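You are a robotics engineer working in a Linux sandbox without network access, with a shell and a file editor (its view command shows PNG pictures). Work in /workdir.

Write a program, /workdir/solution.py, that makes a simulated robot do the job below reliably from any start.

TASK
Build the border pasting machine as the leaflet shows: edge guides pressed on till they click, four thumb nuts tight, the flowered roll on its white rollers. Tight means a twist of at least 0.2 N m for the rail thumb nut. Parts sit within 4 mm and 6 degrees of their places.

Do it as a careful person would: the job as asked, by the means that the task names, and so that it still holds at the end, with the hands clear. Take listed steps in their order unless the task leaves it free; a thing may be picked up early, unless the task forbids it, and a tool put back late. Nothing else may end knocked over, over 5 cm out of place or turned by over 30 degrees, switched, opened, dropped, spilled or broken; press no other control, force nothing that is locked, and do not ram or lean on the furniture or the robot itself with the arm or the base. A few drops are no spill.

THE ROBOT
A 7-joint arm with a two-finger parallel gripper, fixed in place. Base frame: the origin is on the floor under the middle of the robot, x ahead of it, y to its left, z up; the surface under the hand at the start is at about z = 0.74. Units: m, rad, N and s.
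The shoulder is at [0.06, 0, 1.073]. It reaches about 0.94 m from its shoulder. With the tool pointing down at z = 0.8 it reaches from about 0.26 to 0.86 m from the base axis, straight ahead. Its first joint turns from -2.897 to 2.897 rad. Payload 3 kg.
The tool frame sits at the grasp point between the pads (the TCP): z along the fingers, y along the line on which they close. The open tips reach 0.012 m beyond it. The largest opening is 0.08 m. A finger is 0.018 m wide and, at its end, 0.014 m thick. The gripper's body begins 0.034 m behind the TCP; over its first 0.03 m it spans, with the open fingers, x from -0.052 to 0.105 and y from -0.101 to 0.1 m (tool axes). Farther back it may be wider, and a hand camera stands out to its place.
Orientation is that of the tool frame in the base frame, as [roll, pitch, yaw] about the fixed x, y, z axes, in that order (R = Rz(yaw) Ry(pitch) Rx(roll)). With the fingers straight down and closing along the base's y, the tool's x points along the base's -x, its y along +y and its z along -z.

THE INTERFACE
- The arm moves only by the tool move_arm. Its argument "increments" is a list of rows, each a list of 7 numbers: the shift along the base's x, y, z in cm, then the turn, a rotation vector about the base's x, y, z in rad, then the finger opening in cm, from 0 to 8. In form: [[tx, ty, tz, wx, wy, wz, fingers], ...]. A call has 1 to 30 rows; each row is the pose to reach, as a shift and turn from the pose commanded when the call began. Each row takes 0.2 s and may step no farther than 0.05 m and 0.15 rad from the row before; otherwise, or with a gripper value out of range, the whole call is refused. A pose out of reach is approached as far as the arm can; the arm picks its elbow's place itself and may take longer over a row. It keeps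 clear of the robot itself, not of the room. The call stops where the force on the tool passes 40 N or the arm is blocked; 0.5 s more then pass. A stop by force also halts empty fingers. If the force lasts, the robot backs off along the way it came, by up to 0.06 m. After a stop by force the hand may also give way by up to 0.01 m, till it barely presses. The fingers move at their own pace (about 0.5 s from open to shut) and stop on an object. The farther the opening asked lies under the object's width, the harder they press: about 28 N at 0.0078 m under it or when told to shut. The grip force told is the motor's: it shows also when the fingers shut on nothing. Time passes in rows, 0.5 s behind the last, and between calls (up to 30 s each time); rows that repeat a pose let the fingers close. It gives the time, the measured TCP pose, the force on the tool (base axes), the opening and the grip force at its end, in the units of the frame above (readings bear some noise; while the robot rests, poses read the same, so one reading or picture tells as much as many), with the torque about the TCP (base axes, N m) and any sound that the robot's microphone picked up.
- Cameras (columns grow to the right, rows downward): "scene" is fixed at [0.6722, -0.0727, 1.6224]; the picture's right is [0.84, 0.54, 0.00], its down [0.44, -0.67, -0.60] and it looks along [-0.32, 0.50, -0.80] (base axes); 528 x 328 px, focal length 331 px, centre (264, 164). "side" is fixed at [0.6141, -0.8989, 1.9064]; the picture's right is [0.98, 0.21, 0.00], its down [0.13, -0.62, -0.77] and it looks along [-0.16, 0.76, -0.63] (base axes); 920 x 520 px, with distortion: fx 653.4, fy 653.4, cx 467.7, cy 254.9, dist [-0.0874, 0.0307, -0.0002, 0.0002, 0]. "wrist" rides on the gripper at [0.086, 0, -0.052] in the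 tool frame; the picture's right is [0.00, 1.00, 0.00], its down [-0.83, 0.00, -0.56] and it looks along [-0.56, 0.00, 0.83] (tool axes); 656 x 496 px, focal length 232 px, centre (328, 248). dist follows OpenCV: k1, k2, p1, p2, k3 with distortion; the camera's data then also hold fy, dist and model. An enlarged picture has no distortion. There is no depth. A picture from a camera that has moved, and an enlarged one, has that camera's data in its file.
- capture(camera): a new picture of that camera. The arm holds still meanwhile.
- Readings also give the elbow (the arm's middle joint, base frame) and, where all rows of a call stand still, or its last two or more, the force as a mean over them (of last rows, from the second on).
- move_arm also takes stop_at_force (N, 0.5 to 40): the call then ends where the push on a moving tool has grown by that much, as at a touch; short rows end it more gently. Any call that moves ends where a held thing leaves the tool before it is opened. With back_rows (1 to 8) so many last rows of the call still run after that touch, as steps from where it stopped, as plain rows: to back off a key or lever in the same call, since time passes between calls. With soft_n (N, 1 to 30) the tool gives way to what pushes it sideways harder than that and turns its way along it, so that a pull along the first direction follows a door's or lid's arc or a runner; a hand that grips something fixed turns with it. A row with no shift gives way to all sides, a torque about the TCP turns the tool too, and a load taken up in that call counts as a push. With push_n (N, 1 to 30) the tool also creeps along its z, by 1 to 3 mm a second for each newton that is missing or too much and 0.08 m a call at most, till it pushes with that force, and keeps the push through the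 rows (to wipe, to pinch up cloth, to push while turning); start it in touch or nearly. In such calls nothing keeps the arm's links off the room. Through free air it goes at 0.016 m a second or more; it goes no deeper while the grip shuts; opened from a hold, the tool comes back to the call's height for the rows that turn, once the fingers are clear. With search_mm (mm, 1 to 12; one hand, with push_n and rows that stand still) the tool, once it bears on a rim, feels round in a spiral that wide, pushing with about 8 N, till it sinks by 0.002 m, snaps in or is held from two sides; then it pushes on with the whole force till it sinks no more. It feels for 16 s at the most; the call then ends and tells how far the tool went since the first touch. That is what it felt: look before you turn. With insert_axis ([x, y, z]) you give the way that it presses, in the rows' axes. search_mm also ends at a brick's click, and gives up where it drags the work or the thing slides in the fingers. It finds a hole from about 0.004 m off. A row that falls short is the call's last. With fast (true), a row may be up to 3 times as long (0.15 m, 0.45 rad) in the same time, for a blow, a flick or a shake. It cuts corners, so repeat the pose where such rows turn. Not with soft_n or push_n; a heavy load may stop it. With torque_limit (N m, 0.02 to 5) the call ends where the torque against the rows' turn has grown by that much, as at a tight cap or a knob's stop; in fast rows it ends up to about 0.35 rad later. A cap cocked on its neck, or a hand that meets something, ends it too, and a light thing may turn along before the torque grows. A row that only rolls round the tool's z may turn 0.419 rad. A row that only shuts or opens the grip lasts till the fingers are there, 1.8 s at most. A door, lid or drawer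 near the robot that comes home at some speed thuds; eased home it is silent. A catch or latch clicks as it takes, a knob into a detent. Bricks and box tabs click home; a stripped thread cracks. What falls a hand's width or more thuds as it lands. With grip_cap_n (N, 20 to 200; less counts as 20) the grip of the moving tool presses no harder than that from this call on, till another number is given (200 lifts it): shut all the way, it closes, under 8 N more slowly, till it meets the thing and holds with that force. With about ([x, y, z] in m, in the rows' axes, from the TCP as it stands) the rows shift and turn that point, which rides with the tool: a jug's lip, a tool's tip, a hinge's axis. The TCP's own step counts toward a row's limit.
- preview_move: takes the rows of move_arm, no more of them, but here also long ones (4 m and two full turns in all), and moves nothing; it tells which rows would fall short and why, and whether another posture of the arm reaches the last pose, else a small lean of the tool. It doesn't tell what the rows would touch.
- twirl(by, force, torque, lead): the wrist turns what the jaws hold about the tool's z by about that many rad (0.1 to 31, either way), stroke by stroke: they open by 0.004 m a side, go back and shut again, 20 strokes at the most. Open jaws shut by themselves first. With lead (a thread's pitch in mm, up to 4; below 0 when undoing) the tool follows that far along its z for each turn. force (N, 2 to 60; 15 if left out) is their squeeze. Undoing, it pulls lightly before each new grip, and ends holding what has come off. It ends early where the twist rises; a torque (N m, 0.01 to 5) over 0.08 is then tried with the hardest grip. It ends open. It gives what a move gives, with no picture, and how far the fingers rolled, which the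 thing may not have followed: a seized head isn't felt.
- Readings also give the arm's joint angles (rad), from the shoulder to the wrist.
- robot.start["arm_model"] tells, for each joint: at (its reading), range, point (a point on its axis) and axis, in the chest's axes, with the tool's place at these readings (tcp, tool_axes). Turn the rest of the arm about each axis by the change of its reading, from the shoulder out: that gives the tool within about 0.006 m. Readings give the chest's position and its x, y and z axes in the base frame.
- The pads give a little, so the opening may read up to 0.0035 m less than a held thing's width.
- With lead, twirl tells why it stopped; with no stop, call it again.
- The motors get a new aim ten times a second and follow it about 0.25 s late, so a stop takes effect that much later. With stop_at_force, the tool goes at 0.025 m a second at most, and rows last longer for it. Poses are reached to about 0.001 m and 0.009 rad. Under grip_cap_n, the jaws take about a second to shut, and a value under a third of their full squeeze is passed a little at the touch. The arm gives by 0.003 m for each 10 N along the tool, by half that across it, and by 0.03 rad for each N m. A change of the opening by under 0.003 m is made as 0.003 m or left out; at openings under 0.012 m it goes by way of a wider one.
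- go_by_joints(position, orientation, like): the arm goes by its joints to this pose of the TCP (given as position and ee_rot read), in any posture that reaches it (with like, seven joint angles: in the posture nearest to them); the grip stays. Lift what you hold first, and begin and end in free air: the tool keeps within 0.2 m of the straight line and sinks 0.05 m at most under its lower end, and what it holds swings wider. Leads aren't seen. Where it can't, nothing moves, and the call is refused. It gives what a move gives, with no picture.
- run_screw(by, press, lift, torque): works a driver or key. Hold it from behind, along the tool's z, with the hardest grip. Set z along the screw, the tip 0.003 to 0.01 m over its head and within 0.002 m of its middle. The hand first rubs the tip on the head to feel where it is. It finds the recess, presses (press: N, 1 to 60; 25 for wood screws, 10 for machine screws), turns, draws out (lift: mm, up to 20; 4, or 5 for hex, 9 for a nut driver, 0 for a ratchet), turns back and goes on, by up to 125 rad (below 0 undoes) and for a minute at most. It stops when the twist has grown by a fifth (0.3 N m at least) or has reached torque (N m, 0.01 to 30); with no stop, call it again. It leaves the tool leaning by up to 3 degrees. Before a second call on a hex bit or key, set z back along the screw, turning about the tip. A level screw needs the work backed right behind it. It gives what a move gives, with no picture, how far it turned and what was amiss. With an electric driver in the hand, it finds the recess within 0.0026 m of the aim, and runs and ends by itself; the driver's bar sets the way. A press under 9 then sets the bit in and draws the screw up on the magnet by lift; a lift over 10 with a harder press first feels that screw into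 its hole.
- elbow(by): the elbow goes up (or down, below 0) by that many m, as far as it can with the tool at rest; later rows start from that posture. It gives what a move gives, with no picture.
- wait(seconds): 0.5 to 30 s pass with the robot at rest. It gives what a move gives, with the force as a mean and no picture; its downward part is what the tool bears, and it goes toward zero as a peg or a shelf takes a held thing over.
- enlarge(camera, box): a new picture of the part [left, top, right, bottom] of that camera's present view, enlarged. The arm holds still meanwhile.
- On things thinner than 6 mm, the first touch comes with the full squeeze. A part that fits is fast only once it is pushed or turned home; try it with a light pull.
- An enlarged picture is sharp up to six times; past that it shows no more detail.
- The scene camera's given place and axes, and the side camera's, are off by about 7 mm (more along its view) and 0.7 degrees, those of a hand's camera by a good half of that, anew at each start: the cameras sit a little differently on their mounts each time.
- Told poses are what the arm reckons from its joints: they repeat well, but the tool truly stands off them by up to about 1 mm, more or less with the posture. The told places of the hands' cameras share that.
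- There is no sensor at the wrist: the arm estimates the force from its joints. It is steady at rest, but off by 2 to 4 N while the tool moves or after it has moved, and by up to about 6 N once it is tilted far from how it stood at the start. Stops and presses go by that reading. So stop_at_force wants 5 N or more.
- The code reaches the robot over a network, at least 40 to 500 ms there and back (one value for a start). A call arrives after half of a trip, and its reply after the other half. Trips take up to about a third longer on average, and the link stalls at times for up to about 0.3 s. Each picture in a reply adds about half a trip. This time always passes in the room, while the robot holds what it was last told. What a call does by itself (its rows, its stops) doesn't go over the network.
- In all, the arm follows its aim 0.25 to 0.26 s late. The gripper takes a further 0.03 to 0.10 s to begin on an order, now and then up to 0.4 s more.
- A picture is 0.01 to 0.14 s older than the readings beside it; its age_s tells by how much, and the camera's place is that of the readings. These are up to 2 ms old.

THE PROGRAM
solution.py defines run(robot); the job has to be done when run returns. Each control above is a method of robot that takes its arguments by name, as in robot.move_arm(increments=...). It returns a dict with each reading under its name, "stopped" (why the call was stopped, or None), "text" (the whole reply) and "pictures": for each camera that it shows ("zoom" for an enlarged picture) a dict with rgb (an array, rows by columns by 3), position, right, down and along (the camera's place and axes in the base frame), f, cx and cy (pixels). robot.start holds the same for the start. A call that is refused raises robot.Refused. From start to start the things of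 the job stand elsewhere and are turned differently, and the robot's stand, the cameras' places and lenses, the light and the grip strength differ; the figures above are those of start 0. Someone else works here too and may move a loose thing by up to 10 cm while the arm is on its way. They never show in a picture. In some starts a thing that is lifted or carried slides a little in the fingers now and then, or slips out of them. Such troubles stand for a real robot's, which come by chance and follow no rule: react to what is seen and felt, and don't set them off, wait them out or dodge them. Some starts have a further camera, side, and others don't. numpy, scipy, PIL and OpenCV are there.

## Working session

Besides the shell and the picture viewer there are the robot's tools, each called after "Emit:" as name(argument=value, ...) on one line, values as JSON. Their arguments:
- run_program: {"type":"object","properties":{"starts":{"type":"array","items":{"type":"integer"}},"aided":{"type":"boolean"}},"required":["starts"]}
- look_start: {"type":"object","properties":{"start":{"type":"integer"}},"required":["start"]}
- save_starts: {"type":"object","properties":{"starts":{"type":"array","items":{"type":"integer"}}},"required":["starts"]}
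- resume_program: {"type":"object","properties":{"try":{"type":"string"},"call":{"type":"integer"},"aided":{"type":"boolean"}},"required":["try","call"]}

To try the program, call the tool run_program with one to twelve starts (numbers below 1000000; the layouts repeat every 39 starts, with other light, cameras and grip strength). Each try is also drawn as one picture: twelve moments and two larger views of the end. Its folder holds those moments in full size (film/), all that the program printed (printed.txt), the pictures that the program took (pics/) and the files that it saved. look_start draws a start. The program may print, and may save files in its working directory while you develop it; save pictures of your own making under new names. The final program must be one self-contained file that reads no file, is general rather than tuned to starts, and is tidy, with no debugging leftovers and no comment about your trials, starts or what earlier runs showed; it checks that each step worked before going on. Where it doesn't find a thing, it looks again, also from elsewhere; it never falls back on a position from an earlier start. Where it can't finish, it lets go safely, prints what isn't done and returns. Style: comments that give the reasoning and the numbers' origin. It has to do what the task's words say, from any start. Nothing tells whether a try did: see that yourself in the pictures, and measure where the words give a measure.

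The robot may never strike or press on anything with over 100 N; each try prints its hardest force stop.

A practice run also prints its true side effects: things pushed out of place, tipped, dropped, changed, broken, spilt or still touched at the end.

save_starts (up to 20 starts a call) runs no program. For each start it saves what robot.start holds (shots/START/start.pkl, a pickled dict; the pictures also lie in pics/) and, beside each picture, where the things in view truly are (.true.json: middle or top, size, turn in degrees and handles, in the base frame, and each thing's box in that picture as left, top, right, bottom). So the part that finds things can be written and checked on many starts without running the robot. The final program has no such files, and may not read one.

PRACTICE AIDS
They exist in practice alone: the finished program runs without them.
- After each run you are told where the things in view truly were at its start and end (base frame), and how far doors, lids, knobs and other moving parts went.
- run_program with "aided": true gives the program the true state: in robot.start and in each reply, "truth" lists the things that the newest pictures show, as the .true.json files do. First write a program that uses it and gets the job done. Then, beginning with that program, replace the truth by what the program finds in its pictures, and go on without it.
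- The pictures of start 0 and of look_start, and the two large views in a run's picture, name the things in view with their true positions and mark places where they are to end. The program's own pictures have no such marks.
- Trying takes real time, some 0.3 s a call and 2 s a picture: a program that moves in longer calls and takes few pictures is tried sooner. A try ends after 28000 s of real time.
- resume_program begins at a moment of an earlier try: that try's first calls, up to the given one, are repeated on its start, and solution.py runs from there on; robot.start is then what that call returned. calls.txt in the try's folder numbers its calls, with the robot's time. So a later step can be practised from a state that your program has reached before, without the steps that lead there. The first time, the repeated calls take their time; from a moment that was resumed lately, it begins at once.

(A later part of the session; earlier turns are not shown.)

```bash
cd /workdir; cat src/28_kinds.py src/30_arm.py src/35_camera.py
```

```text
# ---------------------------------------------------------------- kinds of parts

TIP = 12.0                          # the fingers' reach beyond the TCP
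DOWN = np.diag([1.0, -1.0, -1.0])   # the tool pointing down, its camera toward +x
ON_SIDE = spin(Y * np.pi / 2)       # lays a part's z along x
ON_BACK = spin(X * np.pi / 2)       # lays a part's z along y


def turns_about(axis, degrees):
    return [pose(spin(axis * angle * DEG)) for angle in degrees]


def combined(first, second):
    return [a @ b for a in first for b in second]


def level(z, rot=None):
    return pose(rot, z * Z)


END_FOR_END = turns_about(Z, (0, 180))
EITHER_WAY_UP = combined(END_FOR_END, turns_about(X, (0, 180)))
ROLLING = combined(END_FOR_END, turns_about(X, range(-30, 31, 5)))
SPINNING = turns_about(Z, range(0, 360, 10))
ANY_AXIS = [pose(spin(Z * 2.4 * k) @ spin(Y * np.arccos(1 - k / 20))) for k in range(41)]  # 32 deg apart


class Grip:
    """The tool's pose in a part's axes, the width between the pads, and how second-rate it is.
    `comings` are the poses from which the closing fingers bring the part into this grip."""

    def __init__(self, tool, width, cost):
        self.tool, self.width, self.cost, self.comings = tool, width, cost, tool[None]

    def or_turned(self, axis, degrees, about):
        """The fingers square a part that lies askew by these angles about a point."""
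        self.comings = pose(None, about) @ np.array(turns_about(axis, degrees)) @ pose(None, -about) @ self.tool
        return self


def pinches(places, width, depths, leans=(0, 8, -8, 16, -16, 25, -25), about=np.eye(4)):
    """Grips from above that close along y, then turned by `about`; the first place and depth are
    the best. A depth is how far the tips reach past the place, a lean lowers the camera's side."""
    grips = []
    for (i, place), (j, depth), lean in itertools.product(enumerate(places), enumerate(depths), leans):
        rot = spin(Y * lean * DEG) @ DOWN
        grips.append(Grip(about @ pose(rot, place + (depth - TIP) * rot[:, 2]), width,
                          0.7 * i + j + abs(lean - leans[0]) / 10))
    return grips


class Halt:
    """A way to set a part down halfway. It is let go in one of the (cost, pose) stances over a
    place and falls into its `rest`. The places are in the frame's axes; with none, any spot will do."""

    def __init__(self, rest, stances, places=(), rolls=False):
        self.rest, self.stances, self.places, self.rolls = rest, stances, places, rolls


def on_the_flat(shape, rot=np.eye(3), leans=(0,), rolls=False):
    """Set down on a level spot, leaning by angles from which it rights itself."""
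    corners = np.vstack([corners for corners, _ in shape.solids])
    stances = [(lean / 4, level(-(corners @ tilted[2]).min(), tilted))
               for lean in leans for tilted in [spin(Y * lean * DEG) @ rot]]
    return Halt(stances[0][1], stances, rolls=rolls)


def in_a_wide_slot():
    """The hand can't turn a flat wiper right up: its body would be in the bench. But a wide slot
    takes the wiper's edge at a slant, 5 deep, and stands it up when it is let go."""
    stances = [(lean / 4, pose(tilted, (0, 1.5, WALL_TOP - 5) + 13 * tilted[:, 2]))
               for lean in (20, 25, 30, 35, 40) for tilted in [spin(X * lean * DEG)]]
    places = [flat(x, 0, 0, yaw * DEG) for x, width, bottom in SLOTS if width > 5 and bottom > 40 for yaw in (90, -90)]
    return Halt(level(WALL_TOP - 10), stances, places)


class Kind:
    """`sights` pairs the patterns by which a part is found with its poses over a pattern's place.
    `twins` are the turns that leave it as it was, and `axis` is the one about which it is round.
    It is built in with one of its `grips`; `turning_grips` bring it to its `halts`, of which the
    first is the nearest to its seat. `guesses` are the turns to try when it is looked at closely.
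    Where its neighbours keep the fingers up, it may be let go in its slots, `drops` over its seat."""

    def __init__(self, name, count, shape, colour, sights, twins, grips, axis=None,
                 turning_grips=(), halts=None, guesses=(np.eye(4),), drops=(0,)):
        self.name, self.count, self.shape, self.colour, self.sights = name, count, shape, colour, sights
        self.twins, self.axis, self.guesses = np.array(twins), axis, guesses
        self.grips, self.turning_grips, self.halts = grips, list(turning_grips), halts or [on_the_flat(shape)]
        self.seatings = [(0.4 * drop, level(drop)) for drop in drops]
        self.skin = shape.skin(4.0)
        self.half = np.abs(self.skin).max(0)

    def righted(self, where):
        """A small part that is within the pictures' error of standing upright does so."""
        if self.axis is Z and angle_between(where[:3, 2], Z) < 3 * DEG:
            return pose(swing(where[:3, 2], Z) @ where[:3, :3], where[:3, 3])
        return where

    def squared(self, where):
        """The pose of a round part, spun so that its y is level."""
        if self.axis is None:
            return where
        axis = where[:3, :3] @ self.axis
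        level = np.cross(Z, axis)
        if np.linalg.norm(level) < np.sin(3 * DEG):
            return self.righted(where)
        turn = np.arctan2(np.cross(where[:3, 1], level) @ axis, where[:3, 1] @ level)
        return where @ pose(spin(self.axis * turn))


def oblong(colour, inner, outer, z):
    return Pattern(colour, patch((-inner[0], inner[0]), (-inner[1], inner[1]), z, 3), border(*outer, z))


def rings(radii, z):
    return np.vstack([radius * Shape.spokes(Z, 24) + z * Z for radius in radii])


def banded(z):
    """The roll's pale middle between its two dark bands; its axis lies at this height."""
    def arcs(xs):
        return [(x, y, z + up) for x in xs for y, up in [(0, 24), (-7, 24), (7, 24), (-14, 20), (14, 20)]]
    return Pattern('white', np.array(arcs(range(-32, 33, 4))),
                   np.vstack([arcs([-39, -38, 38, 39] * 3), border(58, 42, z)]))


def along(*stations):
    return [station * X for station in stations]


def askew(places, width):
    """Grips across a round part's z, at all angles to it."""
    return [grip for lean in range(-120, 121, 10) if lean for grip in pinches(places, width, (6, 3.5, 1.5), (lean,))]


def by_the_ends(width):
    """Grips along a round part's z, also with the fingers' edges alone."""
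    return pinches(along(0, 4, -4, 8, -8), width, (5, 2.5, 0.5, -1.5), (0,), pose(ON_BACK))


PASTE = Kind('paste roller', 1, roller_shape(21.9, 56, 63), 'red',
             [(oblong('red', (52, 17), (68, 31), 36), [level(36), level(26)])],
             ROLLING, pinches(along(0, 15, -15), 43.8, (12, 9, 6)), X)
PRESS = Kind('press roller', 1, roller_shape(10, 63), 'black',
             [(oblong('black', (59, 6), (70, 17), 22), [level(24), level(14)])],
             ROLLING, pinches(along(0, 15, -15), 20, (8, 6, 4.5)), X, drops=(0, 2, 4, 6))
IDLER = Kind('white roller', 2, roller_shape(8, 63), 'white',
             [(oblong('white', (59, 4), (82, 15), 21), [level(22), level(12)])],
             ROLLING, pinches(along(0, 15, -15), 16, (8, 6, 4.5)), X, drops=(0, 2, 4, 6))
ROLL = Kind('flowered roll', 1, roll_shape(), 'white',
            [(banded(33), [level(33)]), (banded(25), [level(25)])],
            ROLLING, pinches(along(0, 10, -10), 50, (12, 9, 6)), X)
RAIL = Kind('rail', 2, rail_shape(), 'white',
            [(oblong('white', (124, 4), (136, 14), 23), [level(20), level(10)])],
            EITHER_WAY_UP, pinches(along(28, 36, 45), 16, (3, 2), (0, 8, -8, 16)))
TROUGH = Kind('trough', 1, trough_shape(), 'white',
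              [(oblong('white', (56, 44), (75, 63), 24), [level(20), level(14)])],
              END_FOR_END, pinches([(x, y, 12.5) for x in (10, 22, 0, 34) for y in (49.5, -49.5)], 3, (13, 10)))
WIPER = Kind('wiper', 1, wiper_shape(), 'yellow',
             [(oblong('yellow', (74, 1), (92, 14), 25), [level(24), level(15)]),
              (oblong('yellow', (74, 10), (88, 20), 11), [level(9, ON_BACK)])],
             EITHER_WAY_UP, [grip.or_turned(X, range(-30, 31, 10), 9 * Z)
                             for grip in pinches([13 * Z + x * X for x in (0, 15, -15, 30, -30)], 3.8, (12, 9, 6.5))],
             turning_grips=pinches(along(0, 15, -15, 30, -30, 45, -45, 58, -58), 26, (5, 3.5, 2, 0.5),
                                   (0, 4, -4, 10, -10), pose(ON_BACK)),
             halts=[in_a_wide_slot(), on_the_flat(wiper_shape(), ON_BACK)],
             guesses=turns_about(X, range(0, 180, 30)), drops=(0, 2, 4, 6))
GUIDE = Kind('edge guide', 2, guide_shape(), 'blue',
             [(oblong('blue', (10, 4), (21, 15), 13), [level(13, ON_SIDE)])],
             SPINNING, pinches([14 * Z], 15, (16, 13), (0,)), Z, askew([4 * Z, 0 * Z, 10 * Z, -10 * Z], 15) + by_the_ends(28),
             [on_the_flat(guide_shape(), leans=(0, 5, 10, 15)),  # it topples at 28 degrees
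              on_the_flat(guide_shape(), ON_SIDE, rolls=True)], ANY_AXIS)
NUT = Kind('thumb nut', 4, nut_shape(), 'brass',
           [(Pattern('brass', rings((6, 8, 10), 16), rings((19, 22), 16), period=0), [level(13)])],
           SPINNING, pinches([2 * Z], 25.5, (7, 5), (0,)), Z, askew([2 * Z], 25.5) + by_the_ends(14),
           [on_the_flat(nut_shape(), leans=(0, 5, 10, 15, 20)),  # it stays aslant from 38 degrees
            on_the_flat(nut_shape(), ON_SIDE, rolls=True)], ANY_AXIS)
KINDS = [TROUGH, RAIL, IDLER, PASTE, PRESS, ROLL, WIPER, GUIDE, NUT]  # look-alikes: the larger first

# Where parts lie on their boards, which tells how the boards lie: kind, x, y and heading.
HOMES = [(ROLLER_BOARD, [(kind, x, -56, np.pi / 2)
                         for kind, (x, _) in zip((PASTE, PRESS, IDLER, IDLER), CRADLES)]),
         (RAIL_BOARD, [(RAIL, 0, -66.6, 0), (RAIL, 0, -23.4, 0)])]

# The leaflet's steps: each part's pose in the frame's axes. Rollers lie in their slots on axles of
# radius 4; the roll, of radius 25, lies on the white rollers, of radius 8 and 42 apart.
ACROSS = np.pi / 2
STEPS = [(TROUGH, flat(52, 0, FLOOR + 12.5, ACROSS)),
         (PASTE, flat(SLOTS[3][0], 0, SLOTS[3][2] + 4, ACROSS)),
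         (WIPER, flat(SLOTS[4][0], 0, SLOTS[4][2] + 13, ACROSS)),
         (PRESS, flat(SLOTS[2][0], 0, SLOTS[2][2] + 4, ACROSS)),
         *((IDLER, flat(x, 0, bottom + 4, ACROSS)) for x, _, bottom in (SLOTS[1], SLOTS[0])),
         *((GUIDE, flat(BAR_X, y, BAR_TOP + 14, 0)) for y in (-PEG_Y, PEG_Y)),
         *((RAIL, flat(0, y, WALL_TOP + 4, 0)) for y in (-STUD_Y, STUD_Y)),
         *((NUT, flat(x, y, WALL_TOP + 8 + 7, 0)) for x in (-STUD_X, STUD_X) for y in (-STUD_Y, STUD_Y)),
         (ROLL, flat(-67, 0, SLOTS[0][2] + 4 + np.sqrt(33 ** 2 - 21 ** 2), ACROSS))]


# ---------------------------------------------------------------- the hand and the arm
# The hand's outline was measured in pictures of it; it agrees with the sizes that are given.


def fingers_shape(opening):
    shape = Shape()
    levels = [(9, 14.5, TIP), (9, 14.5, -6), (10.5, 25.5, -24), (10.5, 25.5, -34)]  # x, thickness, z
    for side, part in itertools.product((-1, 1), (levels[:2], levels[1:])):
        shape.solid([(x * k, side * (opening / 2 + y), z)
                     for x, thickness, z in part for k in (-1, 1) for y in (0, thickness)])
    return shape


def slab(outline, half):
    return [(x, y, -behind) for x, behind in outline for y in (-half, half)]


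PALM = Shape().solid(slab([(-17, 34), (17, 34), (28, 95), (28, 110), (-28, 110), (-28, 95)], 101))
FITTINGS = (Shape().solid(slab([(96, 50), (110, 70), (90, 83), (76, 63)], 12))   # camera
            .solid(slab([(28, 90), (80, 68), (84, 78), (32, 100)], 8))           # its stalk
            .block((-52, -20), (-18, 18), (-82, -45))                            # plug
            .turned([(48, -260), (48, -110)]))                                   # wrist
BODY_SKIN = np.vstack([PALM.skin(7.0), FITTINGS.skin(7.0)])
FINGER_SKIN = fingers_shape(20.0).skin(3.0)


@functools.cache
def hand_skin(opening):
    """Points on the hand, and the room that each must keep: the fingertips are placed to about a
    millimetre, while the body, which is known less well, swings with each error of angle."""
    fingers = FINGER_SKIN + np.outer(np.sign(FINGER_SKIN[:, 1]) * (opening - 20) / 2, Y)
    return (np.vstack([fingers, BODY_SKIN]),
            np.r_[np.where(fingers[:, 2] > -10, 1.0, 1.5), np.full(len(BODY_SKIN), 4.0)])


def tilt_and_yaw(tool):
    """The tool's lean from straight down (a rotation vector) and its camera side's heading."""
    lean = swing(-Z, tool[:3, 2])
    return Rotation.from_matrix(lean).as_rotvec(), heading(lean.T @ tool[:3, 0])


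def leaning(tilt, yaw, at):
    return pose(spin(tilt) @ spin(Z * yaw) @ DOWN, at)


class Arm:
    """The robot's last readings, its reach and its moves."""

    def __init__(self, robot):
        self.robot, self.heard = robot, []
        self.note(robot.start)
        self.aim, self.opening = self.tool, 80.0  # what was commanded last; rows count from it
        model = robot.start['arm_model']
        chest = pose(np.array(robot.start['chest axes']).T, np.array(robot.start['chest position']) * 1000)
        self.points = apply(chest, np.array(model['point']) * 1000)
        self.axes = unit(np.array(model['axis']) @ chest[:3, :3].T)
        self.zero, self.zero_tool = self.joints, self.tool
        self.limits = np.array(model['range']).T + [[0.1], [-0.1]]
        self.limits[0, 3] = 0.62  # short of the stretched elbow, where the arm can't be steered
        self.crosses = np.cross(np.eye(3), self.axes[:, None])

    def note(self, reply):
        self.tool = pose(Rotation.from_euler('xyz', reply['ee_rot']).as_matrix(),
                         np.array(reply['position']) * 1000)
        self.width = reply['gripper_width'] * 1000
        self.force, self.twist = np.array(reply['contact_force']), reply['moment'][2]
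        self.joints = np.array(reply['joint angles'])
        self.stopped, self.text = reply['stopped'], reply['text']
        self.heard += [line for line in self.text.splitlines() if line.startswith('heard')]
        return reply

    def azimuth(self, point):
        return heading(point - self.points[0])

    def chain(self, joints):
        """The joints' points and axes, and the tool's pose."""
        turns = (joints - self.zero)[:, None, None]
        turns = np.eye(3) + np.sin(turns) * self.crosses + (1 - np.cos(turns)) * self.crosses @ self.crosses
        moved, points, axes = np.eye(4), [], []
        for point, axis, turn in zip(self.points, self.axes, turns):
            points.append(apply(moved, point))
            axes.append(moved[:3, :3] @ axis)
            moved = moved @ pose(turn, point - turn @ point)
        return np.array(points), np.array(axes), moved @ self.zero_tool

    def posture(self, tool):
        """Joint angles for a pose with the elbow straight up, or None where it is out of reach."""
        azimuth = self.azimuth(tool[:3, 3] - 200 * tool[:3, 2])
        joints = np.array([azimuth, 0.4, 0, 1.7, 0, 1.0, wrap(azimuth - tilt_and_yaw(tool)[1] + np.pi)])
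        scale, used = np.r_[1, 1, 1, 300, 300, 300], [0, 1, 3, 4, 5, 6]
        for _ in range(20):
            points, axes, reached = self.chain(joints)
            miss = difference(tool, reached) * scale
            if np.linalg.norm(miss) < 0.5:
                low, high = self.limits
                joints[6] = wrap(joints[6] - (low[6] + high[6]) / 2) + (low[6] + high[6]) / 2
                return joints if np.all((joints > low) & (joints < high)) else None
            slope = (np.c_[np.cross(axes, reached[:3, 3] - points), axes] * scale)[used]
            step = np.linalg.solve(slope @ slope.T + 100 * np.eye(6), slope @ miss)
            joints[used] += step / max(1, np.abs(step).max() / 0.5)
        return None

    def forearm(self, joints):
        """Middles of balls of 85 mm radius that hold the forearm and the wrist."""
        points = self.chain(joints)[0]
        return points[3] + np.outer(np.linspace(0.2, 1, 5), points[4] - points[3])

    def sweep(self, start, end, stride=30.0):
        """Poses from one to another, turning the way round that the last joint allows."""
        (tilt_a, yaw_a), (tilt_b, yaw_b) = tilt_and_yaw(start), tilt_and_yaw(end)
        joints = self.posture(end)
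        turn = wrap(self.azimuth(end[:3, 3]) - self.azimuth(start[:3, 3])) - (joints[6] - self.joints[6])
        turn += wrap(yaw_b - yaw_a - turn)
        shift = end[:3, 3] - start[:3, 3]
        count = int(max(np.linalg.norm(shift) / stride, np.linalg.norm([*(tilt_b - tilt_a), turn]) / 0.1)) + 1
        return [leaning(tilt_a + k * (tilt_b - tilt_a), yaw_a + k * turn, start[:3, 3] + k * shift)
                for k in np.linspace(0, 1, count + 1)]

    def follow(self, way, stride=30.0, turn=0.11, **options):
        """Go through poses, by `stride` and `turn` a row at most. Tells whether the arm got through."""
        rows = []
        for a, b in zip([self.aim, *way], way):
            step = difference(b, a)
            count = int(max(np.linalg.norm(step[:3]) / stride, np.linalg.norm(step[3:]) / turn)) + 1
            rows += [nudged(a, step * (k + 1) / count) for k in range(count)]
        while rows:
            # A turn is given from the call's start, so a call keeps well under a half turn.
            now = list(itertools.takewhile(lambda row: np.linalg.norm(difference(row, self.aim)[3:]) < 2.3, rows[:30]))
            if not self.send(now, **options):
                return False
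            rows = rows[len(now):]
        return True

    def send(self, rows, **options):
        steps = [difference(row, self.aim) for row in rows]
        self.note(self.robot.move_arm(increments=[
            [float(v) for v in (*step[:3] / 10, *step[3:], self.opening / 10)] for step in steps], **options))
        through = not self.stopped and np.linalg.norm(difference(rows[-1], self.tool)[:3]) < 10
        self.aim = rows[-1] if through and 'push_n' not in options else self.tool
        return through

    def rest(self):
        """Let the free arm come to rest. Its joints stick, so that it stands off the commanded
        pose by up to 0.7 mm either way; only a larger gap shows that the aim is off."""
        self.note(self.robot.wait(seconds=0.5))
        gap, sticking = difference(self.tool, self.aim), np.repeat([0.7, 0.004], 3)
        self.aim = nudged(self.aim, gap - 0.8 * np.clip(gap, -sticking, sticking))

    def set_opening(self, opening):
        self.opening = float(np.clip(opening, 0, 80))
        self.send([self.aim] * 3)


# ---------------------------------------------------------------- the hand's camera

def pads_shape():
    """The edges of the black pads that the camera sees with the fingers wide open."""
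    shape = Shape(0.5)
    for k in (-1, 1):
        shape.line((9.1, 49.55 * k, -4.5), (9.1, 49.55 * k, 8.5), X, 0.01 * k * Y - X)
        shape.line((8.3, 43 * k, 10.15), (8.3, 48.5 * k, 10.15), X, 0.01 * Z - X)
        shape.line((9.1, 43 * k, -5.65), (9.1, 48 * k, -5.65), X, -Z)
        shape.line((-9, 43 * k, -5.5), (-9, 48 * k, -5.5), -Z, Z - 0.01 * X)
    return shape


class Camera:
    """Takes the pictures, and learns how the camera truly sits on the hand and how it tints."""

    def __init__(self, arm):
        self.arm = arm
        self.lens = View(arm.robot.start['pictures']['wrist'])
        self.seat = inv(arm.tool) @ self.lens.told
        self.mount, self.balance = np.eye(4), np.ones(3)

    def picture(self, points):
        """A picture from where the hand is, enlarged as far as it still holds these points."""
        lens = self.lens
        self.arm.rest()
        lens.camera = self.arm.tool @ self.seat @ self.mount
        pixels = np.clip(lens.project(points), 0, lens.size)
        size = lens.size * np.clip((np.ptp(pixels, axis=0) / lens.size).max(), 1 / 6, 1)
        corner = np.clip((pixels.min(0) + pixels.max(0) - size) / 2, 0, lens.size - size)
        reply = self.arm.robot.enlarge(camera='wrist', box=[int(v) for v in (*corner, *(corner + size))])
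        view = View(reply['pictures']['zoom'], self.balance)
        # The place told with a picture drifts against the arm's readings as the hand turns.
        view.told, view.camera = self.arm.tool @ self.seat, lens.camera
        view.screens = [(fingers_shape(self.arm.width), self.arm.tool), (PALM, self.arm.tool)]
        return view

    def viewpoint(self, target, distance, side, slant):
        """The tool's pose that sees a target from a heading, `slant` off the vertical. The target
        lies 22 degrees off the tool's z, in the middle of what the fingers leave free."""
        rot = spin(Z * side) @ spin(Y * (slant - 22 * DEG)) @ DOWN
        eye = target + distance * (np.sin(slant) * toward(side) + np.cos(slant) * Z)
        return pose(rot, eye - rot @ self.seat[:3, 3])

    def learn_tint(self, views, points):
        """Balance the colours on points of which most lie on the bare bench."""
        rgb = np.vstack([view.sample(view.rgb, view.project(points[view.shows(points)])[None])[0]
                         for view in views if view.shows(points).any()]) + 1
        ratios = rgb / rgb[:, 1:2] / (BENCH_RGB / BENCH_RGB[1])
        gain = 1 / np.median(ratios[np.all(np.abs(ratios - 1) < 0.2, axis=1)], axis=0)
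        self.balance = self.balance * gain
        for view in views:
            view.tint(gain)

    def learn_mount(self, views, frame, pads_view, tool):
        """Find the mount with which the pads lie on the tool and views of the frame from all
        sides agree; gives the frame's pose. The pads fix the camera's place, the frame its turn."""
        def samples(shape, colour, where, view, **beliefs):
            seen, quality = fit(shape, colour, where, [view], 10, **beliefs)
            seen, quality = fit(shape, colour, seen, [view], 3, **beliefs)
            edges = Edges(view, shape, colour, seen, 1, ())
            return [(view, apply(inv(seen), edges.world), edges)] if quality > 0.4 else []

        def offsets(found, where, mount):
            for view, points, edges in found:
                view.camera = view.told @ mount
                off = ((view.project(apply(where, points)) - edges.pixels) * edges.across).sum(1)
                yield off / np.median(edges.scale) / np.sqrt(len(off))

        def misses(guess):
            mount, where = nudged(np.eye(4), guess[:6]), nudged(frame, guess[6:])
            # Each in its expected error: the mount's given one, the arm's own in a view of the
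            # frame, that of the pads' edges, and that of a frame standing flat on the bench.
            return np.r_[guess[:6] / np.repeat([4, 0.008], 3), np.hstack([*offsets(sides, where, mount)]) / 0.2,
                         np.hstack([[], *offsets(pads, tool, mount)]) / 0.01,
                         where[2, 3] - BENCH, where[:2, 2] / 0.002]

        pads_view.screens = []
        pads = samples(pads_shape(), 'black', tool, pads_view, shift=6, turn=1e-3)
        sides = [found for view in views for found in samples(FRAME, 'green', frame, view)]
        if len(sides) < 2:
            raise Trouble('the frame could not be measured')
        guess = least_squares(misses, np.zeros(12), x_scale=np.tile(np.repeat([1, 0.002], 3), 2)).x
        self.mount = nudged(np.eye(4), guess[:6])
        return nudged(frame, guess[6:])
```

```bash
cd /workdir; cat src/40_bench.py src/45_stock.py
```

```text
# ---------------------------------------------------------------- the bench and ways over it

UPRIGHT = {'shift': (30, 30, 0.5), 'turn': (0.002, 0.002, 1)}  # beliefs for what stands flat
TALLEST = 270.0  # the leaflet's height


def corners_round(middle, half, yaw=0.0):
    return middle + np.array(list(itertools.product(*((-h, h) for h in half)))) @ spin(Z * yaw).T


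def gaps(points, things, most=20.0):
    """How far each point is from the nearest of these (shape, pose), up to `most`."""
    found = np.full(len(points), float(most))
    for shape, where in things:
        found = np.minimum(found, shape.distance((points - where[:3, 3]) @ where[:3, :3], most))
    return found


def room(tool, opening, things, most=20.0, every=1):
    """How much more room the hand has at a pose than it must keep."""
    points, margins = (values[::every] for values in hand_skin(round(opening)))
    return (gaps(apply(tool, points), things, most + margins.max()) - margins).min()


def around(point, radius, things):
    return [thing for thing in things if gaps(point[None], [thing], radius)[0] < radius]


class Part:
    def __init__(self, kind, where, score=0.0):
        self.kind, self.pose, self.score = kind, where, score
        self.held = None  # the grip that the hand has on it
        self.seat = None  # its pose in the frame's axes, once it is built in

    def covers(self, point):
        """Whether a point lies in, over or under the part."""
        plumb = apply(inv(self.pose), point + np.outer(np.arange(-30, 31, 3), Z))
        return np.all(np.abs(plumb) < self.kind.half + 3, axis=1).any()


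class Bench:
    """What stands where, and how the hand gets about between it."""

    def __init__(self, robot):
        self.arm = Arm(robot)
        self.camera = Camera(self.arm)
        self.frame = self.top = None
        self.fixtures = [(BENCH_SLAB, flat(0, 0, TALLEST, 0))]  # till it is known what stands there
        self.boards, self.parts = {}, []
        self.load = None  # the part in the hand

    def place_of(self, part):
        if part is self.load:
            return self.arm.tool @ inv(part.held.tool)
        return part.pose if part.seat is None else self.frame @ part.seat

    def things(self, but=None):
        found = [*self.fixtures, *self.boards.items(),
                 *((part.kind.shape, self.place_of(part)) for part in self.parts if part not in (but, self.load))]
        return found if self.frame is None else [*found, (FRAME, self.frame)]

    def reachable(self, tool):
        joints = self.arm.posture(tool)
        return joints is not None and gaps(self.arm.forearm(joints), self.fixtures, 90).min() > 85

    def in_sight(self, tool, target, things):
        sight = np.linspace(target, apply(tool, self.camera.seat[:3, 3]), 60)[3:]
        return gaps(sight, things, 5).min() > 1

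    def clear(self, tool, things, margin):
        """Whether the hand and its load pass everything by a margin."""
        load = self.load
        if load and gaps(apply(tool @ inv(load.held.tool), load.kind.skin), things, margin).min() < margin:
            return False
        return room(tool, self.arm.width + 2 if load else self.arm.opening, things, margin) >= margin

    def travel(self, goal):
        """Go up, across and down, no higher than it takes to pass everything by 12 mm."""
        arm, things = self.arm, self.things()
        if abs(arm.joints[2]) > 1:  # many turns of the wrist let the elbow sink to one side
            arm.note(arm.robot.elbow(by=0.3))
        start = arm.aim
        for height in min(start[2, 3], goal[2, 3]) + np.array([0, 20, 40, 65, 95, 130, 180, 240, 310]):
            ends = [shifted(end, Z * max(0, height - end[2, 3])) for end in (start, goal)]
            if arm.posture(ends[1]) is None:
                continue
            way = arm.sweep(*ends, stride=25)
            if all(self.clear(tool, things, 12) for tool in way):
                # A repeated pose keeps the arm, which lags, from cutting a corner.
                if not arm.follow([way[0], *way, way[-1], goal, goal], stride=40 if self.load is None else 26):
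                    raise Trouble(f'the arm was held up on its way ({arm.stopped})')
                return
        raise Trouble('no clear way was found')

    def picture(self, points):
        view = self.camera.picture(points)
        if self.load:
            view.screens.append((self.load.kind.shape, self.place_of(self.load)))
        return view

    def view(self, target, distances, half, turns=(0,), slants=(15, 25, 35, 45), but=None):
        """A picture of the box round a target, from the first viewpoint that is free and from which
        nothing `but` one part hides it. Turns and slants are in degrees; the turns count from the
        side that faces the robot."""
        facing = self.arm.azimuth(target) + np.pi
        for distance, turn, slant in itertools.product(distances, turns, slants):
            tool = self.camera.viewpoint(target, distance, facing + turn * DEG, slant * DEG)
            if (self.clear(tool, self.things(), 15) and self.reachable(tool)
                    and (but is None or self.in_sight(tool, target, self.things(but)))):
                self.travel(tool)
                return self.picture(corners_round(target, half, facing))
        return None

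    def overview(self, x, y):
        return self.view(np.array([x, y, BENCH]), [430], (230, 290, 0))

    def close_views(self, part, margin=10):
        """Pictures of a part from two sides, the nearer side first. A long part is seen from
        either side of its length, since its edges tell nothing of its height otherwise."""
        where, size = self.place_of(part), np.linalg.norm(part.kind.half)
        middle, length = where[:3, 3], 0
        if size > 30:
            length = wrap(2 * (heading(where[:3, 0]) - self.arm.azimuth(middle))) / 2 / DEG
        sides = sorted(length + np.array([(-40, -75, -110, -140, -10), (40, 75, 110, 140, 10)]),
                       key=lambda turns: abs(turns[0] * DEG + self.arm.joints[6]))
        distances, half = np.array([140, 190, 270]) + size, (size + margin, size + margin, 0)
        views = [self.view(middle, distances, half, turns, (35, 22, 45, 8), part) for turns in sides]
        return [view for view in views if view]


# ---------------------------------------------------------------- finding the parts

SEEN = 0.58  # a right fit has a quality of 0.7 and more, a wrong one 0.5 and less
FRAME_SEEN = 0.45  # the frame's edges are green on green, and parts hide many of them


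def nearest(views, point, count):
    showing = [view for view in views if view.shows(point, 10)]
    return sorted(showing, key=lambda view: np.linalg.norm(view.eye - point))[:count]


def best_fit(shape, colour, guesses, views, reach, **options):
    return max((fit(shape, colour, guess, views, reach, **options) for guess in guesses),
               key=lambda found: found[1], default=(None, 0.0))


def centred(views, colour, point, radius):
    """The point at which the rays to the middle of the colour round a point meet."""
    for _ in range(5):
        normal, push = 0.02 * np.eye(3), 0.02 * point
        for view in views:
            disc = view.project(point) + rings(np.linspace(0.2, 1, 6), 0)[:, :2] * radius * view.f / view.depth(point)
            weights = view.sample(view.likeness(colour), disc[None])[0] * np.linalg.norm(disc - disc.mean(0), axis=1)
            ray = view.ray(np.average(disc, axis=0, weights=weights + 1e-3))
            across = np.eye(3) - np.outer(ray, ray)
            normal, push = normal + across, push + across @ view.eye
        point = np.linalg.solve(normal, push)
    return point


def recognise(kind, where, views, others):
    """The pose of a part that lies about there, from close views, and the fit's quality."""
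    guesses = [where @ turn for turn in kind.guesses]
    if kind.half.max() < 20:
        middle = centred(views, kind.colour, where[:3, 3], 1.3 * kind.half.max())
        guesses += [pose(guess[:3, :3], middle) for guess in guesses]
    else:  # far pictures tell a height least well
        guesses += [shifted(guess, up * Z) for guess in guesses for up in (-7, 7)]
    where, _ = best_fit(kind.shape, kind.colour, guesses, views, 6, shift=8, turn=0.5, others=others)
    return fit(kind.shape, kind.colour, where, views, 2, others=others)


def blobs(mask, least):
    """The connected areas of a mask that have at least so many cells."""
    labels, count = ndimage.label(mask)
    return [labels == k for k in range(1, count + 1) if (labels == k).sum() >= least]


def bench_top(views, middle):
    """The rectangle that holds all of the bench's paint: its pose and half sides."""
    grid = level_grid(middle, (900, 900), 5)
    paint = ndimage.binary_opening(mosaic(views, 'bench', grid, BENCH) > 0.5, iterations=2)
    centre, sides, degrees = cv2.minAreaRect(np.float32(grid[np.any(blobs(paint, 300), axis=0)]))
    return flat(*centre, BENCH, degrees * DEG), np.array(sides) / 2


def heaps(views, area, half):
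    """Mounds over pale areas that are larger than any part. The heap of cloth is 115 high, and its
    sides rise by 1.5 in 1."""
    grid = level_grid(area, half, 4)
    pale = ndimage.binary_closing(mosaic(views, 'cloth', grid, BENCH + 10) > 0.4, iterations=2)
    for blob in blobs(ndimage.binary_opening(pale, np.ones((7, 7))), 1500):
        height = np.minimum(1.5 * 4 * ndimage.distance_transform_edt(np.pad(blob, 1))[1:-1, 1:-1], 115)
        rims = [(cv2.approxPolyDP(cv2.convexHull(np.float32(grid[blob & (height >= z)])), 4, True), z)
                for z in (0, 0.9 * height.max())]
        yield Shape().solid([(x, y, BENCH + z) for rim, z in rims for x, y in rim[:, 0]])


def sightings(kind, views, area, half, known, others):
    """Parts of a kind that the views show where no known part lies, the likeliest first."""
    places = [(score, place, rests) for pattern, rests in kind.sights
              for score, place in pattern.search(views, area, half, 0.3)]
    found = []
    for score, place, rests in sorted(places, key=lambda sighting: -sighting[0]):
        guesses = [place @ rest for rest in rests]
        middle = guesses[0][:3, 3]
        if len(found) < kind.count + 3 and not any(part.covers(middle) for part in known + found):
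            where, quality = best_fit(kind.shape, kind.colour, guesses, nearest(views, middle, 4), 7,
                                      shift=5, turn=0.1, others=others)
            found.append(Part(kind, where, score + quality))
    return sorted(found, key=lambda part: -part.score)


def board_guesses(homes, parts):
    return [flat(*part.pose[:2, 3], BENCH, heading(part.pose[:3, 0])) @ turn @ inv(flat(x, y, 0, yaw))
            for kind, x, y, yaw in homes for part in parts if part.kind is kind for turn in END_FOR_END]


class Survey(Bench):
    """Finds the frame, the parts and what else stands on the bench."""

    def find_frame(self):
        """Its place to a centimetre or two. The scene camera tells where to look first."""
        shoulder, ahead = self.arm.points[0], self.arm.azimuth(self.arm.tool[:3, 3])
        scene = View(self.arm.robot.start['pictures']['scene'])
        places = [where[:3, 3] for _, where in FRAME_PATTERN.search([scene], pose(None, shoulder), (850, 850), 0.4)]
        for place in places[:2] + [shoulder + 550 * toward(ahead + turn * DEG) for turn in (0, 40, -40, 80, -80)]:
            view = self.overview(*place[:2])
            for _, where in FRAME_PATTERN.search([view], pose(None, place), (250, 250), 0.5) if view else ():
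                return where, view
        raise Trouble('the frame was not found')

    def overviews(self, middle, aside=0.0):
        """Overlapping pictures of the bench to both sides of a point."""
        places = [(-110, y, 0) for y in (130, 380)] + [(130, y, 0) for y in (380, 130, -130, -380)]
        places += [(-110, y, 0) for y in (-380, -130)]
        places = apply(flat(*middle, self.arm.azimuth(middle)), np.array(places) + aside)
        return [view for view in (self.overview(x, y) for x, y, _ in places) if view]

    def stand_frame(self, guess, views):
        """The frame looks much the same from both ends; its slots tell which is which."""
        where = FRAME_PATTERN.search(views, guess, (60, 60), -1)[0][1]
        views = nearest(views, where[:3, 3], 3)
        ends = [fit(FRAME, 'green', where @ turn, views, 14, **UPRIGHT)[0] for turn in END_FOR_END]
        self.frame, _ = best_fit(FRAME, 'green', ends, views, 6, **UPRIGHT)

    def calibrate(self, views):
        """Learn the camera's mount from the frame, seen from four sides, and from the pads."""
        middle = apply(self.frame, (0, 0, 45))
        close = [self.view(middle, [250], (150, 150, 40), [turn], (slant, 30, 45))
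                 for turn, slant in [(-90, 42), (0, 5), (90, 42), (180, 15)]]
        close = [view for view in close if view]
        self.overview(*(middle - 200 * toward(self.arm.azimuth(middle)))[:2])  # the bench behind the pads
        pads = self.camera.picture(apply(self.arm.tool, corners_round(np.zeros(3), (12, 58, 14))))
        self.frame = self.camera.learn_mount(close + views[:1], self.frame, pads, self.arm.tool)
        for view in views + close:
            view.camera = view.told @ self.camera.mount
        return close

    def take_stock(self):
        guess, view = self.find_frame()
        views = [view, *self.overviews(guess[:3, 3])]
        self.camera.learn_tint(views, apply(guess, np.vstack([border(150, 105, 0), border(180, 135, 0)])))
        self.stand_frame(guess, views)
        self.fixtures = [(BENCH_SLAB, np.eye(4))]
        for _, where in LEAFLET_PATTERN.search(views, self.frame, (600, 600), 0.35)[:1]:
            self.fixtures.append((LEAFLET, fit(LEAFLET, 'white', where, views, 20, **UPRIGHT)[0]))
        views += self.calibrate(views)
        for view in views:
            view.uncovered(self.things()[1:])
        self.top = bench_top(views, self.frame)
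        self.list_parts(views)

    def look_round(self, aside=0.0):
        """Find the frame and all loose things anew."""
        views = self.overviews(self.frame[:3, 3], aside)
        self.follow_frame(views)
        screens = [thing for thing in self.things() if thing[0] in (LEAFLET, FRAME)]
        for view in views:
            view.uncovered(screens)
        self.list_parts(views)

    def follow_frame(self, views):
        """Find the frame where it may have been moved to; it isn't turned end for end by that."""
        places = [where for _, where in FRAME_PATTERN.search(views, self.frame, (140, 140), 0)[:2]]
        guesses = [where @ turn for where in places for turn in END_FOR_END
                   if (where @ turn)[:3, 0] @ self.frame[:3, 0] > 0]
        found = [fit(FRAME, 'green', guess, nearest(views, guess[:3, 3], 3), 14, **UPRIGHT)[0] for guess in guesses]
        where, quality = best_fit(FRAME, 'green', [self.frame, *found], nearest(views, self.frame[:3, 3], 4), 5, **UPRIGHT)
        if quality > FRAME_SEEN:
            self.frame = where

    def missing(self, kind):
        return kind.count - sum(part.kind is kind for part in self.parts)

    def list_parts(self, views):
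        self.parts = [part for part in self.parts if part.seat is not None]
        self.fixtures = [thing for thing in self.fixtures if thing[0] in (BENCH_SLAB, LEAFLET)]
        screens, spares = [*self.fixtures[1:], (FRAME, self.frame)], []
        self.fixtures += [(heap, np.eye(4)) for heap in heaps(views, *self.top)]
        for kind in filter(self.missing, KINDS):
            loose = [part for part in self.parts if part.seat is None]
            found, wanted = sightings(kind, views, self.top[0], self.top[1] + 10, loose, screens), self.missing(kind)
            self.parts += found[:wanted]
            spares += found[wanted:]
        loose = [part for part in self.parts if part.seat is None]
        for board, homes in HOMES:
            guesses = board_guesses(homes, loose) + [self.boards[known] for known in self.boards if known is board]
            others = [thing for thing in self.things()[1:] if thing[0] not in self.boards]
            where, quality = best_fit(board, 'tan', guesses, views, 8, others=others, **UPRIGHT)
            if quality > 0.4:
                self.boards[board] = where
        for part in sorted(loose, key=lambda part: self.arm.azimuth(part.pose[:3, 3])):
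            self.confirm(part)
        self.admit(spares)

    def admit(self, sighted):
        """Take in those of the sighted parts that are still missing and stand a close look."""
        for part in sighted:
            if self.missing(part.kind) and not self.doubles(part, part.pose):
                self.parts.append(part)
                self.confirm(part)

    def doubles(self, part, where):
        """Whether another part of the same kind is known to lie there."""
        return any(other is not part and other.kind is part.kind
                   and np.linalg.norm(self.place_of(other)[:3, 3] - where[:3, 3]) < 9 for other in self.parts)

    def confirm(self, part):
        """Measure a loose part from close by, or strike it off where it isn't there."""
        kind, views = part.kind, self.close_views(part)
        others = around(part.pose[:3, 3], 200, self.things(part)[1:])
        where, quality = recognise(kind, part.pose, views, others) if views else (part.pose, 0)
        solid = [thing for thing in self.fixtures if thing[0] in (BENCH_SLAB, LEAFLET)]
        if quality > SEEN and gaps(apply(where, kind.skin), solid).min() > -3 and not self.doubles(part, where):
            part.pose = kind.squared(where)
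        else:
            self.parts.remove(part)
```

```bash
cd /workdir; cat src/50_plan.py src/60_handle.py
```

```text
# ---------------------------------------------------------------- choosing grips

HOVER = 28.0  # the fingers come and go along their length, from this far
HAND_CORNERS = np.vstack([corners for shape in (PALM, FITTINGS) for corners, _ in shape.solids])


def slant_costs(tools):
    """A cost for the lean of each of these tool poses: infinite where the hand's body would be
    in the bench or the fingers lie flatter than 18 degrees."""
    lean = np.arccos(np.clip(-tools[..., 2, 2], -1, 1))
    lowest = (tools[..., 2, :3] @ HAND_CORNERS.T).min(-1) + tools[..., 2, 3]
    return np.where((lean < 72 * DEG) & (lowest > BENCH + 4), lean / (10 * DEG), np.inf)


def comings(part, grip):
    return (part.pose @ part.kind.twins[:, None] @ grip.comings).reshape(-1, 4, 4)


class Hold:
    """A pose of the hand at a part, with the opening at which the fingers come or go."""

    def __init__(self, cost, tool, opening):
        self.cost, self.tool, self.opening = cost, tool, opening


class Move:
    """A part is taken in a grip and set down in a stance over a place."""

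    def __init__(self, cost, grip, pick, put, place, stance):
        self.cost, self.grip, self.pick, self.put, self.place, self.stance = cost, grip, pick, put, place, stance
        self.halt = self.onward = None  # these stay None where the place is the part's seat


class Planner(Survey):
    """Chooses grips that are free and in reach where a part lies and where it is to go."""

    daring = 0.0  # by how much the hand may cut into the room that it keeps as a rule

    def wrist_cost(self, tool):
        """How far the last joint is from the middle of its range, as a share of a half turn."""
        turn = self.arm.azimuth(tool[:3, 3]) - tilt_and_yaw(tool)[1] + np.pi
        return abs(wrap(turn - self.arm.limits[:, 6].mean())) / np.pi

    def hold(self, kind, where, tool, width, plays, things):
        """The hand on a part at `where`, with the best of these plays beside each finger. Its cost
        tells how cramped it is there. None where it can't be."""
        both = [*things, (kind.shape, where)]
        openings = np.clip(width + 2 * np.array(plays), 13, 80)  # under 12 the fingers first open wider
        if room(tool, openings[-1], things, 0, every=9) < -self.daring or not self.reachable(tool):  # the quick tests
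            return None
        free, opening = max((room(tool, opening, both, 3), opening) for opening in openings)
        for back in (0.3, 0.6, 1.0):
            if free > -self.daring:
                free = min(free, room(tool @ pose(None, -back * HOVER * Z), opening, both, 3))
        above = tool @ pose(None, -HOVER * Z)
        if free <= -self.daring or not self.reachable(above) or not self.reachable(shifted(above, 40 * Z)):
            return None
        hidden = not self.in_sight(above, tool[:3, 3], things)
        return Hold(0.7 * max(0, 3 - free) + 1.5 * hidden + self.wrist_cost(tool) ** 2, tool, opening)

    def best_pick(self, part, grip, things):
        if grip is part.held:
            return Hold(0, self.arm.tool, self.arm.opening)
        tools = comings(part, grip)
        costs, best = slant_costs(tools), None
        bounds = costs + [self.wrist_cost(tool) ** 2 if cost < np.inf else 0 for tool, cost in zip(tools, costs)]
        for i in np.argsort(bounds):
            if bounds[i] >= (best.cost - 0.1 if best else np.inf):
                break
            pick = self.hold(part.kind, part.pose, tools[i], grip.width, (6, 4, 2.5), things)
            if pick and (best is None or costs[i] + pick.cost < best.cost):
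                best = Hold(costs[i] + pick.cost, pick.tool, pick.opening)
        return best

    def moves(self, part, grips, stances, places):
        """Moves that set a part down at one of the (cost, pose) places, in one of the (cost, pose)
        stances over it; the better ones first."""
        kind, things = part.kind, self.things(part)
        near = around(part.pose[:3, 3], 300, things)
        highest = max((place for _, place in places), key=lambda place: place[2, 3])
        options, picks, found = [], {}, []
        for grip in grips:
            least = 0 if grip is part.held else grip.cost + slant_costs(comings(part, grip)).min()
            for cost, stance in stances:
                costs = cost + slant_costs(highest @ stance @ kind.twins @ grip.tool)
                options += [(least + more, more, grip, stance @ twin)
                            for more, twin in zip(costs, kind.twins) if least + more < np.inf]
        options.sort(key=lambda option: option[0])
        tried = 0
        for bound, more, grip, stance in options:
            found.sort(key=lambda move: move.cost)
            while found and (found[0].cost <= bound + 0.1 or len(found) > 40):
                yield found.pop(0)
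            if grip not in picks:
                picks[grip] = self.best_pick(part, grip, near)
            if picks[grip] is None or tried > 4000:  # that many take half a minute
                continue
            for cost, place in sorted(places, key=lambda p: p[0] + self.wrist_cost(p[1] @ stance @ grip.tool)):
                tried += 1
                put = self.hold(kind, place @ stance, place @ stance @ grip.tool, grip.width, (4, 2.5), things)
                if put:
                    cost += grip.cost + picks[grip].cost + more + put.cost
                    found.append(Move(cost, grip, picks[grip], put, place, stance))
                    break
        yield from sorted(found, key=lambda move: move.cost)

    def open_spots(self, part):
        """(cost, pose) on the bench and the boards where there is most room to set a part down."""
        things, boards, (area, half) = self.things(part), self.boards.items(), self.top
        footing = rings((0, 0.6 * part.kind.half.max(), part.kind.half.max() + 12), 0)
        spots = []
        for x, y in level_grid(area, half - 70, 25).reshape(-1, 2):
            raised = gaps(footing + (x, y, BENCH + BOARD_TOP / 2), boards, 1) < 0
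            spot = np.array([x, y, BENCH + BOARD_TOP * raised[0]])
            reach = np.linalg.norm((spot - self.arm.points[0])[:2])
            if 380 < reach < 720 and raised.all() == raised.any() and gaps(spot + footing + 6 * Z, things).min() > 5:
                crowded = (gaps(spot + rings((30, 50, 75, 100), 15), things) < 6).mean()
                spots.append((6 * crowded + abs(reach - 570) / 100 + np.linalg.norm(spot - part.pose[:3, 3]) / 600, spot))
        chosen = []
        for cost, spot in sorted(spots, key=lambda s: s[0]):
            if len(chosen) < 6 and all(np.linalg.norm(spot - other) > 60 for _, other in chosen):
                chosen.append((cost, spot))
        return [(cost, flat(*spot, yaw * DEG)) for cost, spot in chosen for yaw in range(0, 360, 45)]

    def plan(self, part, seat, depth=None):
        """The next move toward a seat in the frame. A part that can't go there in one grip is
        first set down in the nearest of its halfway stances that it can be brought to."""
        kind, held = part.kind, part.held
        for move in self.moves(part, [held] if held else kind.grips, kind.seatings, [(0, self.frame @ seat)]):
            return move
        for level, halt in enumerate(kind.halts[:depth]):
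            for move in itertools.islice(self.halting(part, halt), 6):
                was, part.pose, part.held = part.pose, kind.squared(move.place @ halt.rest), None
                move.onward = self.plan(part, seat, level)
                part.pose, part.held = was, held
                if move.onward:
                    return move
        return None

    def halting(self, part, halt):
        """Moves that bring a part to a halt."""
        places = [(0, self.frame @ place) for place in halt.places] or self.open_spots(part)
        grips = [part.held] if part.held else part.kind.grips + part.kind.turning_grips
        for move in self.moves(part, grips, halt.stances, places) if places else ():
            move.halt = halt
            yield move


# ---------------------------------------------------------------- taking and setting down

TOUCH = 7.0  # N; the force reading itself wanders by up to 4 N while the arm moves
SLIDES = [pose(spin(Y * turn * DEG), (x, 0, z))  # ways in which a thing can slide between flat pads
          for x, z, turn in [*itertools.product((0, -6, 6), (0, -5, 5, 10), (0,)),
                             *itertools.product((0,), (0, 6), (-6, 6, -14, 14, -25, 25))]]


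def box_round(shape, where, margin):
    low, high = shape.bounds[:, 0].min(0), shape.bounds[:, 1].max(0)
    return apply(where, corners_round((low + high) / 2, (high - low) / 2 + margin))


class Hands(Planner):
    """Carries out moves. What it is about to touch, it first measures with the hand turned as it
    will be at the touch: the arm's own errors are then the same in both, and cancel."""

    def come_over(self, above, check):
        """Go to the pose that `above` gives, by way of one that has the camera over the fingers'
        aim, and `check` at each. The two pictures' rays meet at 35 degrees, which tells the depth."""
        views = []
        for aside, back in [(65, 35), (65, 70), (60, 110), (30, 60)]:
            over = above() @ pose(None, (-aside, 0, -back))
            if self.clear(over, self.things(), 13) and self.reachable(over):
                self.travel(over)
                check(views)
                break
        self.travel(above())
        check(views)

    def check_part(self, part, views):
        """Add a picture of a loose part to the views, and measure it in them."""
        kind = part.kind
        views.append(self.picture(box_round(kind.shape, part.pose, 9)))
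        others = around(part.pose[:3, 3], 200, self.things(part)[1:])
        where, quality = fit(kind.shape, kind.colour, part.pose, views, 5, shift=2, turn=0.03, others=others, slack=0.15)
        if quality < SEEN:
            raise Mislaid(part, 'is not where it was')
        if len(views) > 1:  # one picture alone can mislead
            part.pose = kind.righted(where)

    def check_frame(self, views):
        """Add a picture of the frame to the views, and measure it in them."""
        views.append(self.picture(box_round(FRAME, self.frame, 6)))
        if not self.fit_frame(views):
            self.follow_frame([view for view in [self.overview(*self.frame[:2, 3])] if view])
            raise Trouble('the frame is not where it was')

    def fit_frame(self, views, slack=0.15):
        others = [(part.kind.shape, self.place_of(part)) for part in self.parts if part is not self.load]
        standing = flat(*self.frame[:2, 3], BENCH, heading(self.frame[:3, 0]))
        where, quality = fit(FRAME, 'green', standing, views, 6, shift=(3, 3, 0.15), turn=(0.001, 0.001, 0.02),
                             others=around(self.frame[:3, 3], 250, others), slack=slack)
        if quality > FRAME_SEEN:
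            self.frame = where
        return quality > FRAME_SEEN

    def check_grip(self):
        """Measure how the load sits in the hand, where it may have slid."""
        part = self.load
        kind, was = part.kind, inv(part.held.tool)
        view = self.camera.picture(box_round(kind.shape, self.place_of(part), 14))
        tool = self.arm.tool
        if not self.holding():
            raise Mislaid(part, 'has slipped out of the fingers')
        beliefs = {'shift': (2, 0.3, 2), 'turn': (0.02, 0.05, 0.02), 'axes': tool[:3, :3], 'slack': 0.01}
        found = [fit(kind.shape, kind.colour, tool @ slide @ was, [view], 4, **beliefs) for slide in SLIDES]
        where, quality = max(found, key=lambda one: one[1] + 0.03 * (one is found[0]))
        if quality < SEEN:
            raise Mislaid(part, 'is not seen in the hand')
        part.held.tool = inv(where) @ tool

    def holding(self):
        """Whether the fingers are as far apart as their load is wide. The pads give by up to 3.5,
        and on nothing they shut to 0."""
        width = self.load.held.width
        return max(1.2, width - 4.5) < self.arm.width < width + 2.5

    def feel_to(self, tool, stride=1.5, touch=TOUCH):
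        """Go straight to a pose so slowly that a touch stops the arm within 2 mm, despite its lag.
        Gives how far it stopped short."""
        way = unit(tool[:3, 3] - self.arm.aim[:3, 3])
        self.arm.follow([tool, tool], stride=stride, stop_at_force=touch)
        return (tool[:3, 3] - self.arm.tool[:3, 3]) @ way

    def fetch(self, part, move):
        arm = self.arm
        on_part = inv(part.pose) @ move.pick.tool
        arm.opening = move.pick.opening
        self.come_over(lambda: part.pose @ on_part @ pose(None, -HOVER * Z), lambda views: self.check_part(part, views))
        tool = part.pose @ on_part
        if room(tool, arm.opening, self.things(part), 0) < -1.5 - self.daring:
            raise Trouble(f'the {part.kind.name} lies otherwise than was planned for')
        arm.follow([tool @ pose(None, (2 - HOVER) * Z)] * 2)
        short = self.feel_to(tool, 2)
        if arm.stopped:
            if short > 2.5:
                raise Mislaid(part, 'could not be reached by the fingers')
            arm.follow([shifted(arm.tool, 0.6 * Z)] * 2)  # so that the tips don't drag as they close
        self.grasp(part, move, tool)

    def catch(self, part, move):
        """Let go of a part that has been laid on its side, and take it for the next move. It would
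        roll off by some 5 mm a second, so the fingers stay down and turn across it at once."""
        arm, where = self.arm, self.place_of(part)
        low = where[:3, 3] + (TIP + 4 - part.kind.half[0]) * Z
        upright = [leaning(0 * Z, tilt_and_yaw(tool)[1], low) for tool in (arm.aim, move.pick.tool)]
        self.let_go(58)
        arm.follow([upright[0], *arm.sweep(*upright)[::4], upright[1]], turn=0.42, fast=True)
        arm.set_opening(move.pick.opening)
        arm.follow([move.pick.tool] * 2, stride=3)
        self.grasp(part, move, move.pick.tool)

    def grasp(self, part, move, tool):
        """Close the fingers, which have come to about this pose, on a part."""
        arm = self.arm
        part.held, self.load = Grip(move.grip.tool @ inv(tool) @ arm.tool, move.grip.width, 0), part
        arm.set_opening(move.grip.width - 9)  # the full squeeze comes at 7.8 under the width
        if not self.holding():
            self.let_go(move.pick.opening)
            raise Mislaid(part, 'did not come between the fingers')

    def lift(self):
        """Raise the load straight up till it is clear of everything."""
        things = self.things()
        rises = (shifted(self.arm.aim, rise * Z) for rise in range(5, 120, 5))
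        above = next((tool for tool in rises if self.clear(tool, things, 6)), None)
        if above is None or not self.arm.follow([above, above], stride=8):
            raise Mislaid(self.load, 'could not be lifted')

    def workable(self, goal, move):
        """Whether the hand, as it now holds its load, can set it down at a goal."""
        tool = goal @ self.load.held.tool
        return room(tool, move.put.opening, self.things(), 0) > -1 - self.daring and self.reachable(tool)

    def bring_over(self, part, move):
        """Carry the load to just over its place. Gives the pose that it is to take there."""
        arm, things = self.arm, self.things()
        self.lift()
        self.check_grip()
        goal = move.place @ move.stance
        rise = next(rise for rise in range(10, 200, 2) if gaps(apply(goal, part.kind.skin) + rise * Z, things, 8).min() >= 8)
        if move.halt is None or move.halt.places:
            in_frame = inv(self.frame) @ goal
            self.come_over(lambda: shifted(self.frame @ in_frame @ part.held.tool, rise * Z), self.check_frame)
            goal = self.frame @ in_frame
        else:
            self.travel(shifted(goal @ part.held.tool, rise * Z))
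        self.check_grip()
        if not self.workable(goal, move):
            raise Trouble(f'the {part.kind.name} has slid too far in the fingers')
        arm.follow([shifted(goal @ part.held.tool, (rise - 2) * Z)] * 2)
        return goal

    def let_go(self, opening):
        part = self.load
        part.pose, part.held, self.load = self.place_of(part), None, None
        self.arm.set_opening(opening)

    def back_off(self):
        self.arm.follow([self.arm.aim @ pose(None, -HOVER * Z)] * 2, stride=8)
```

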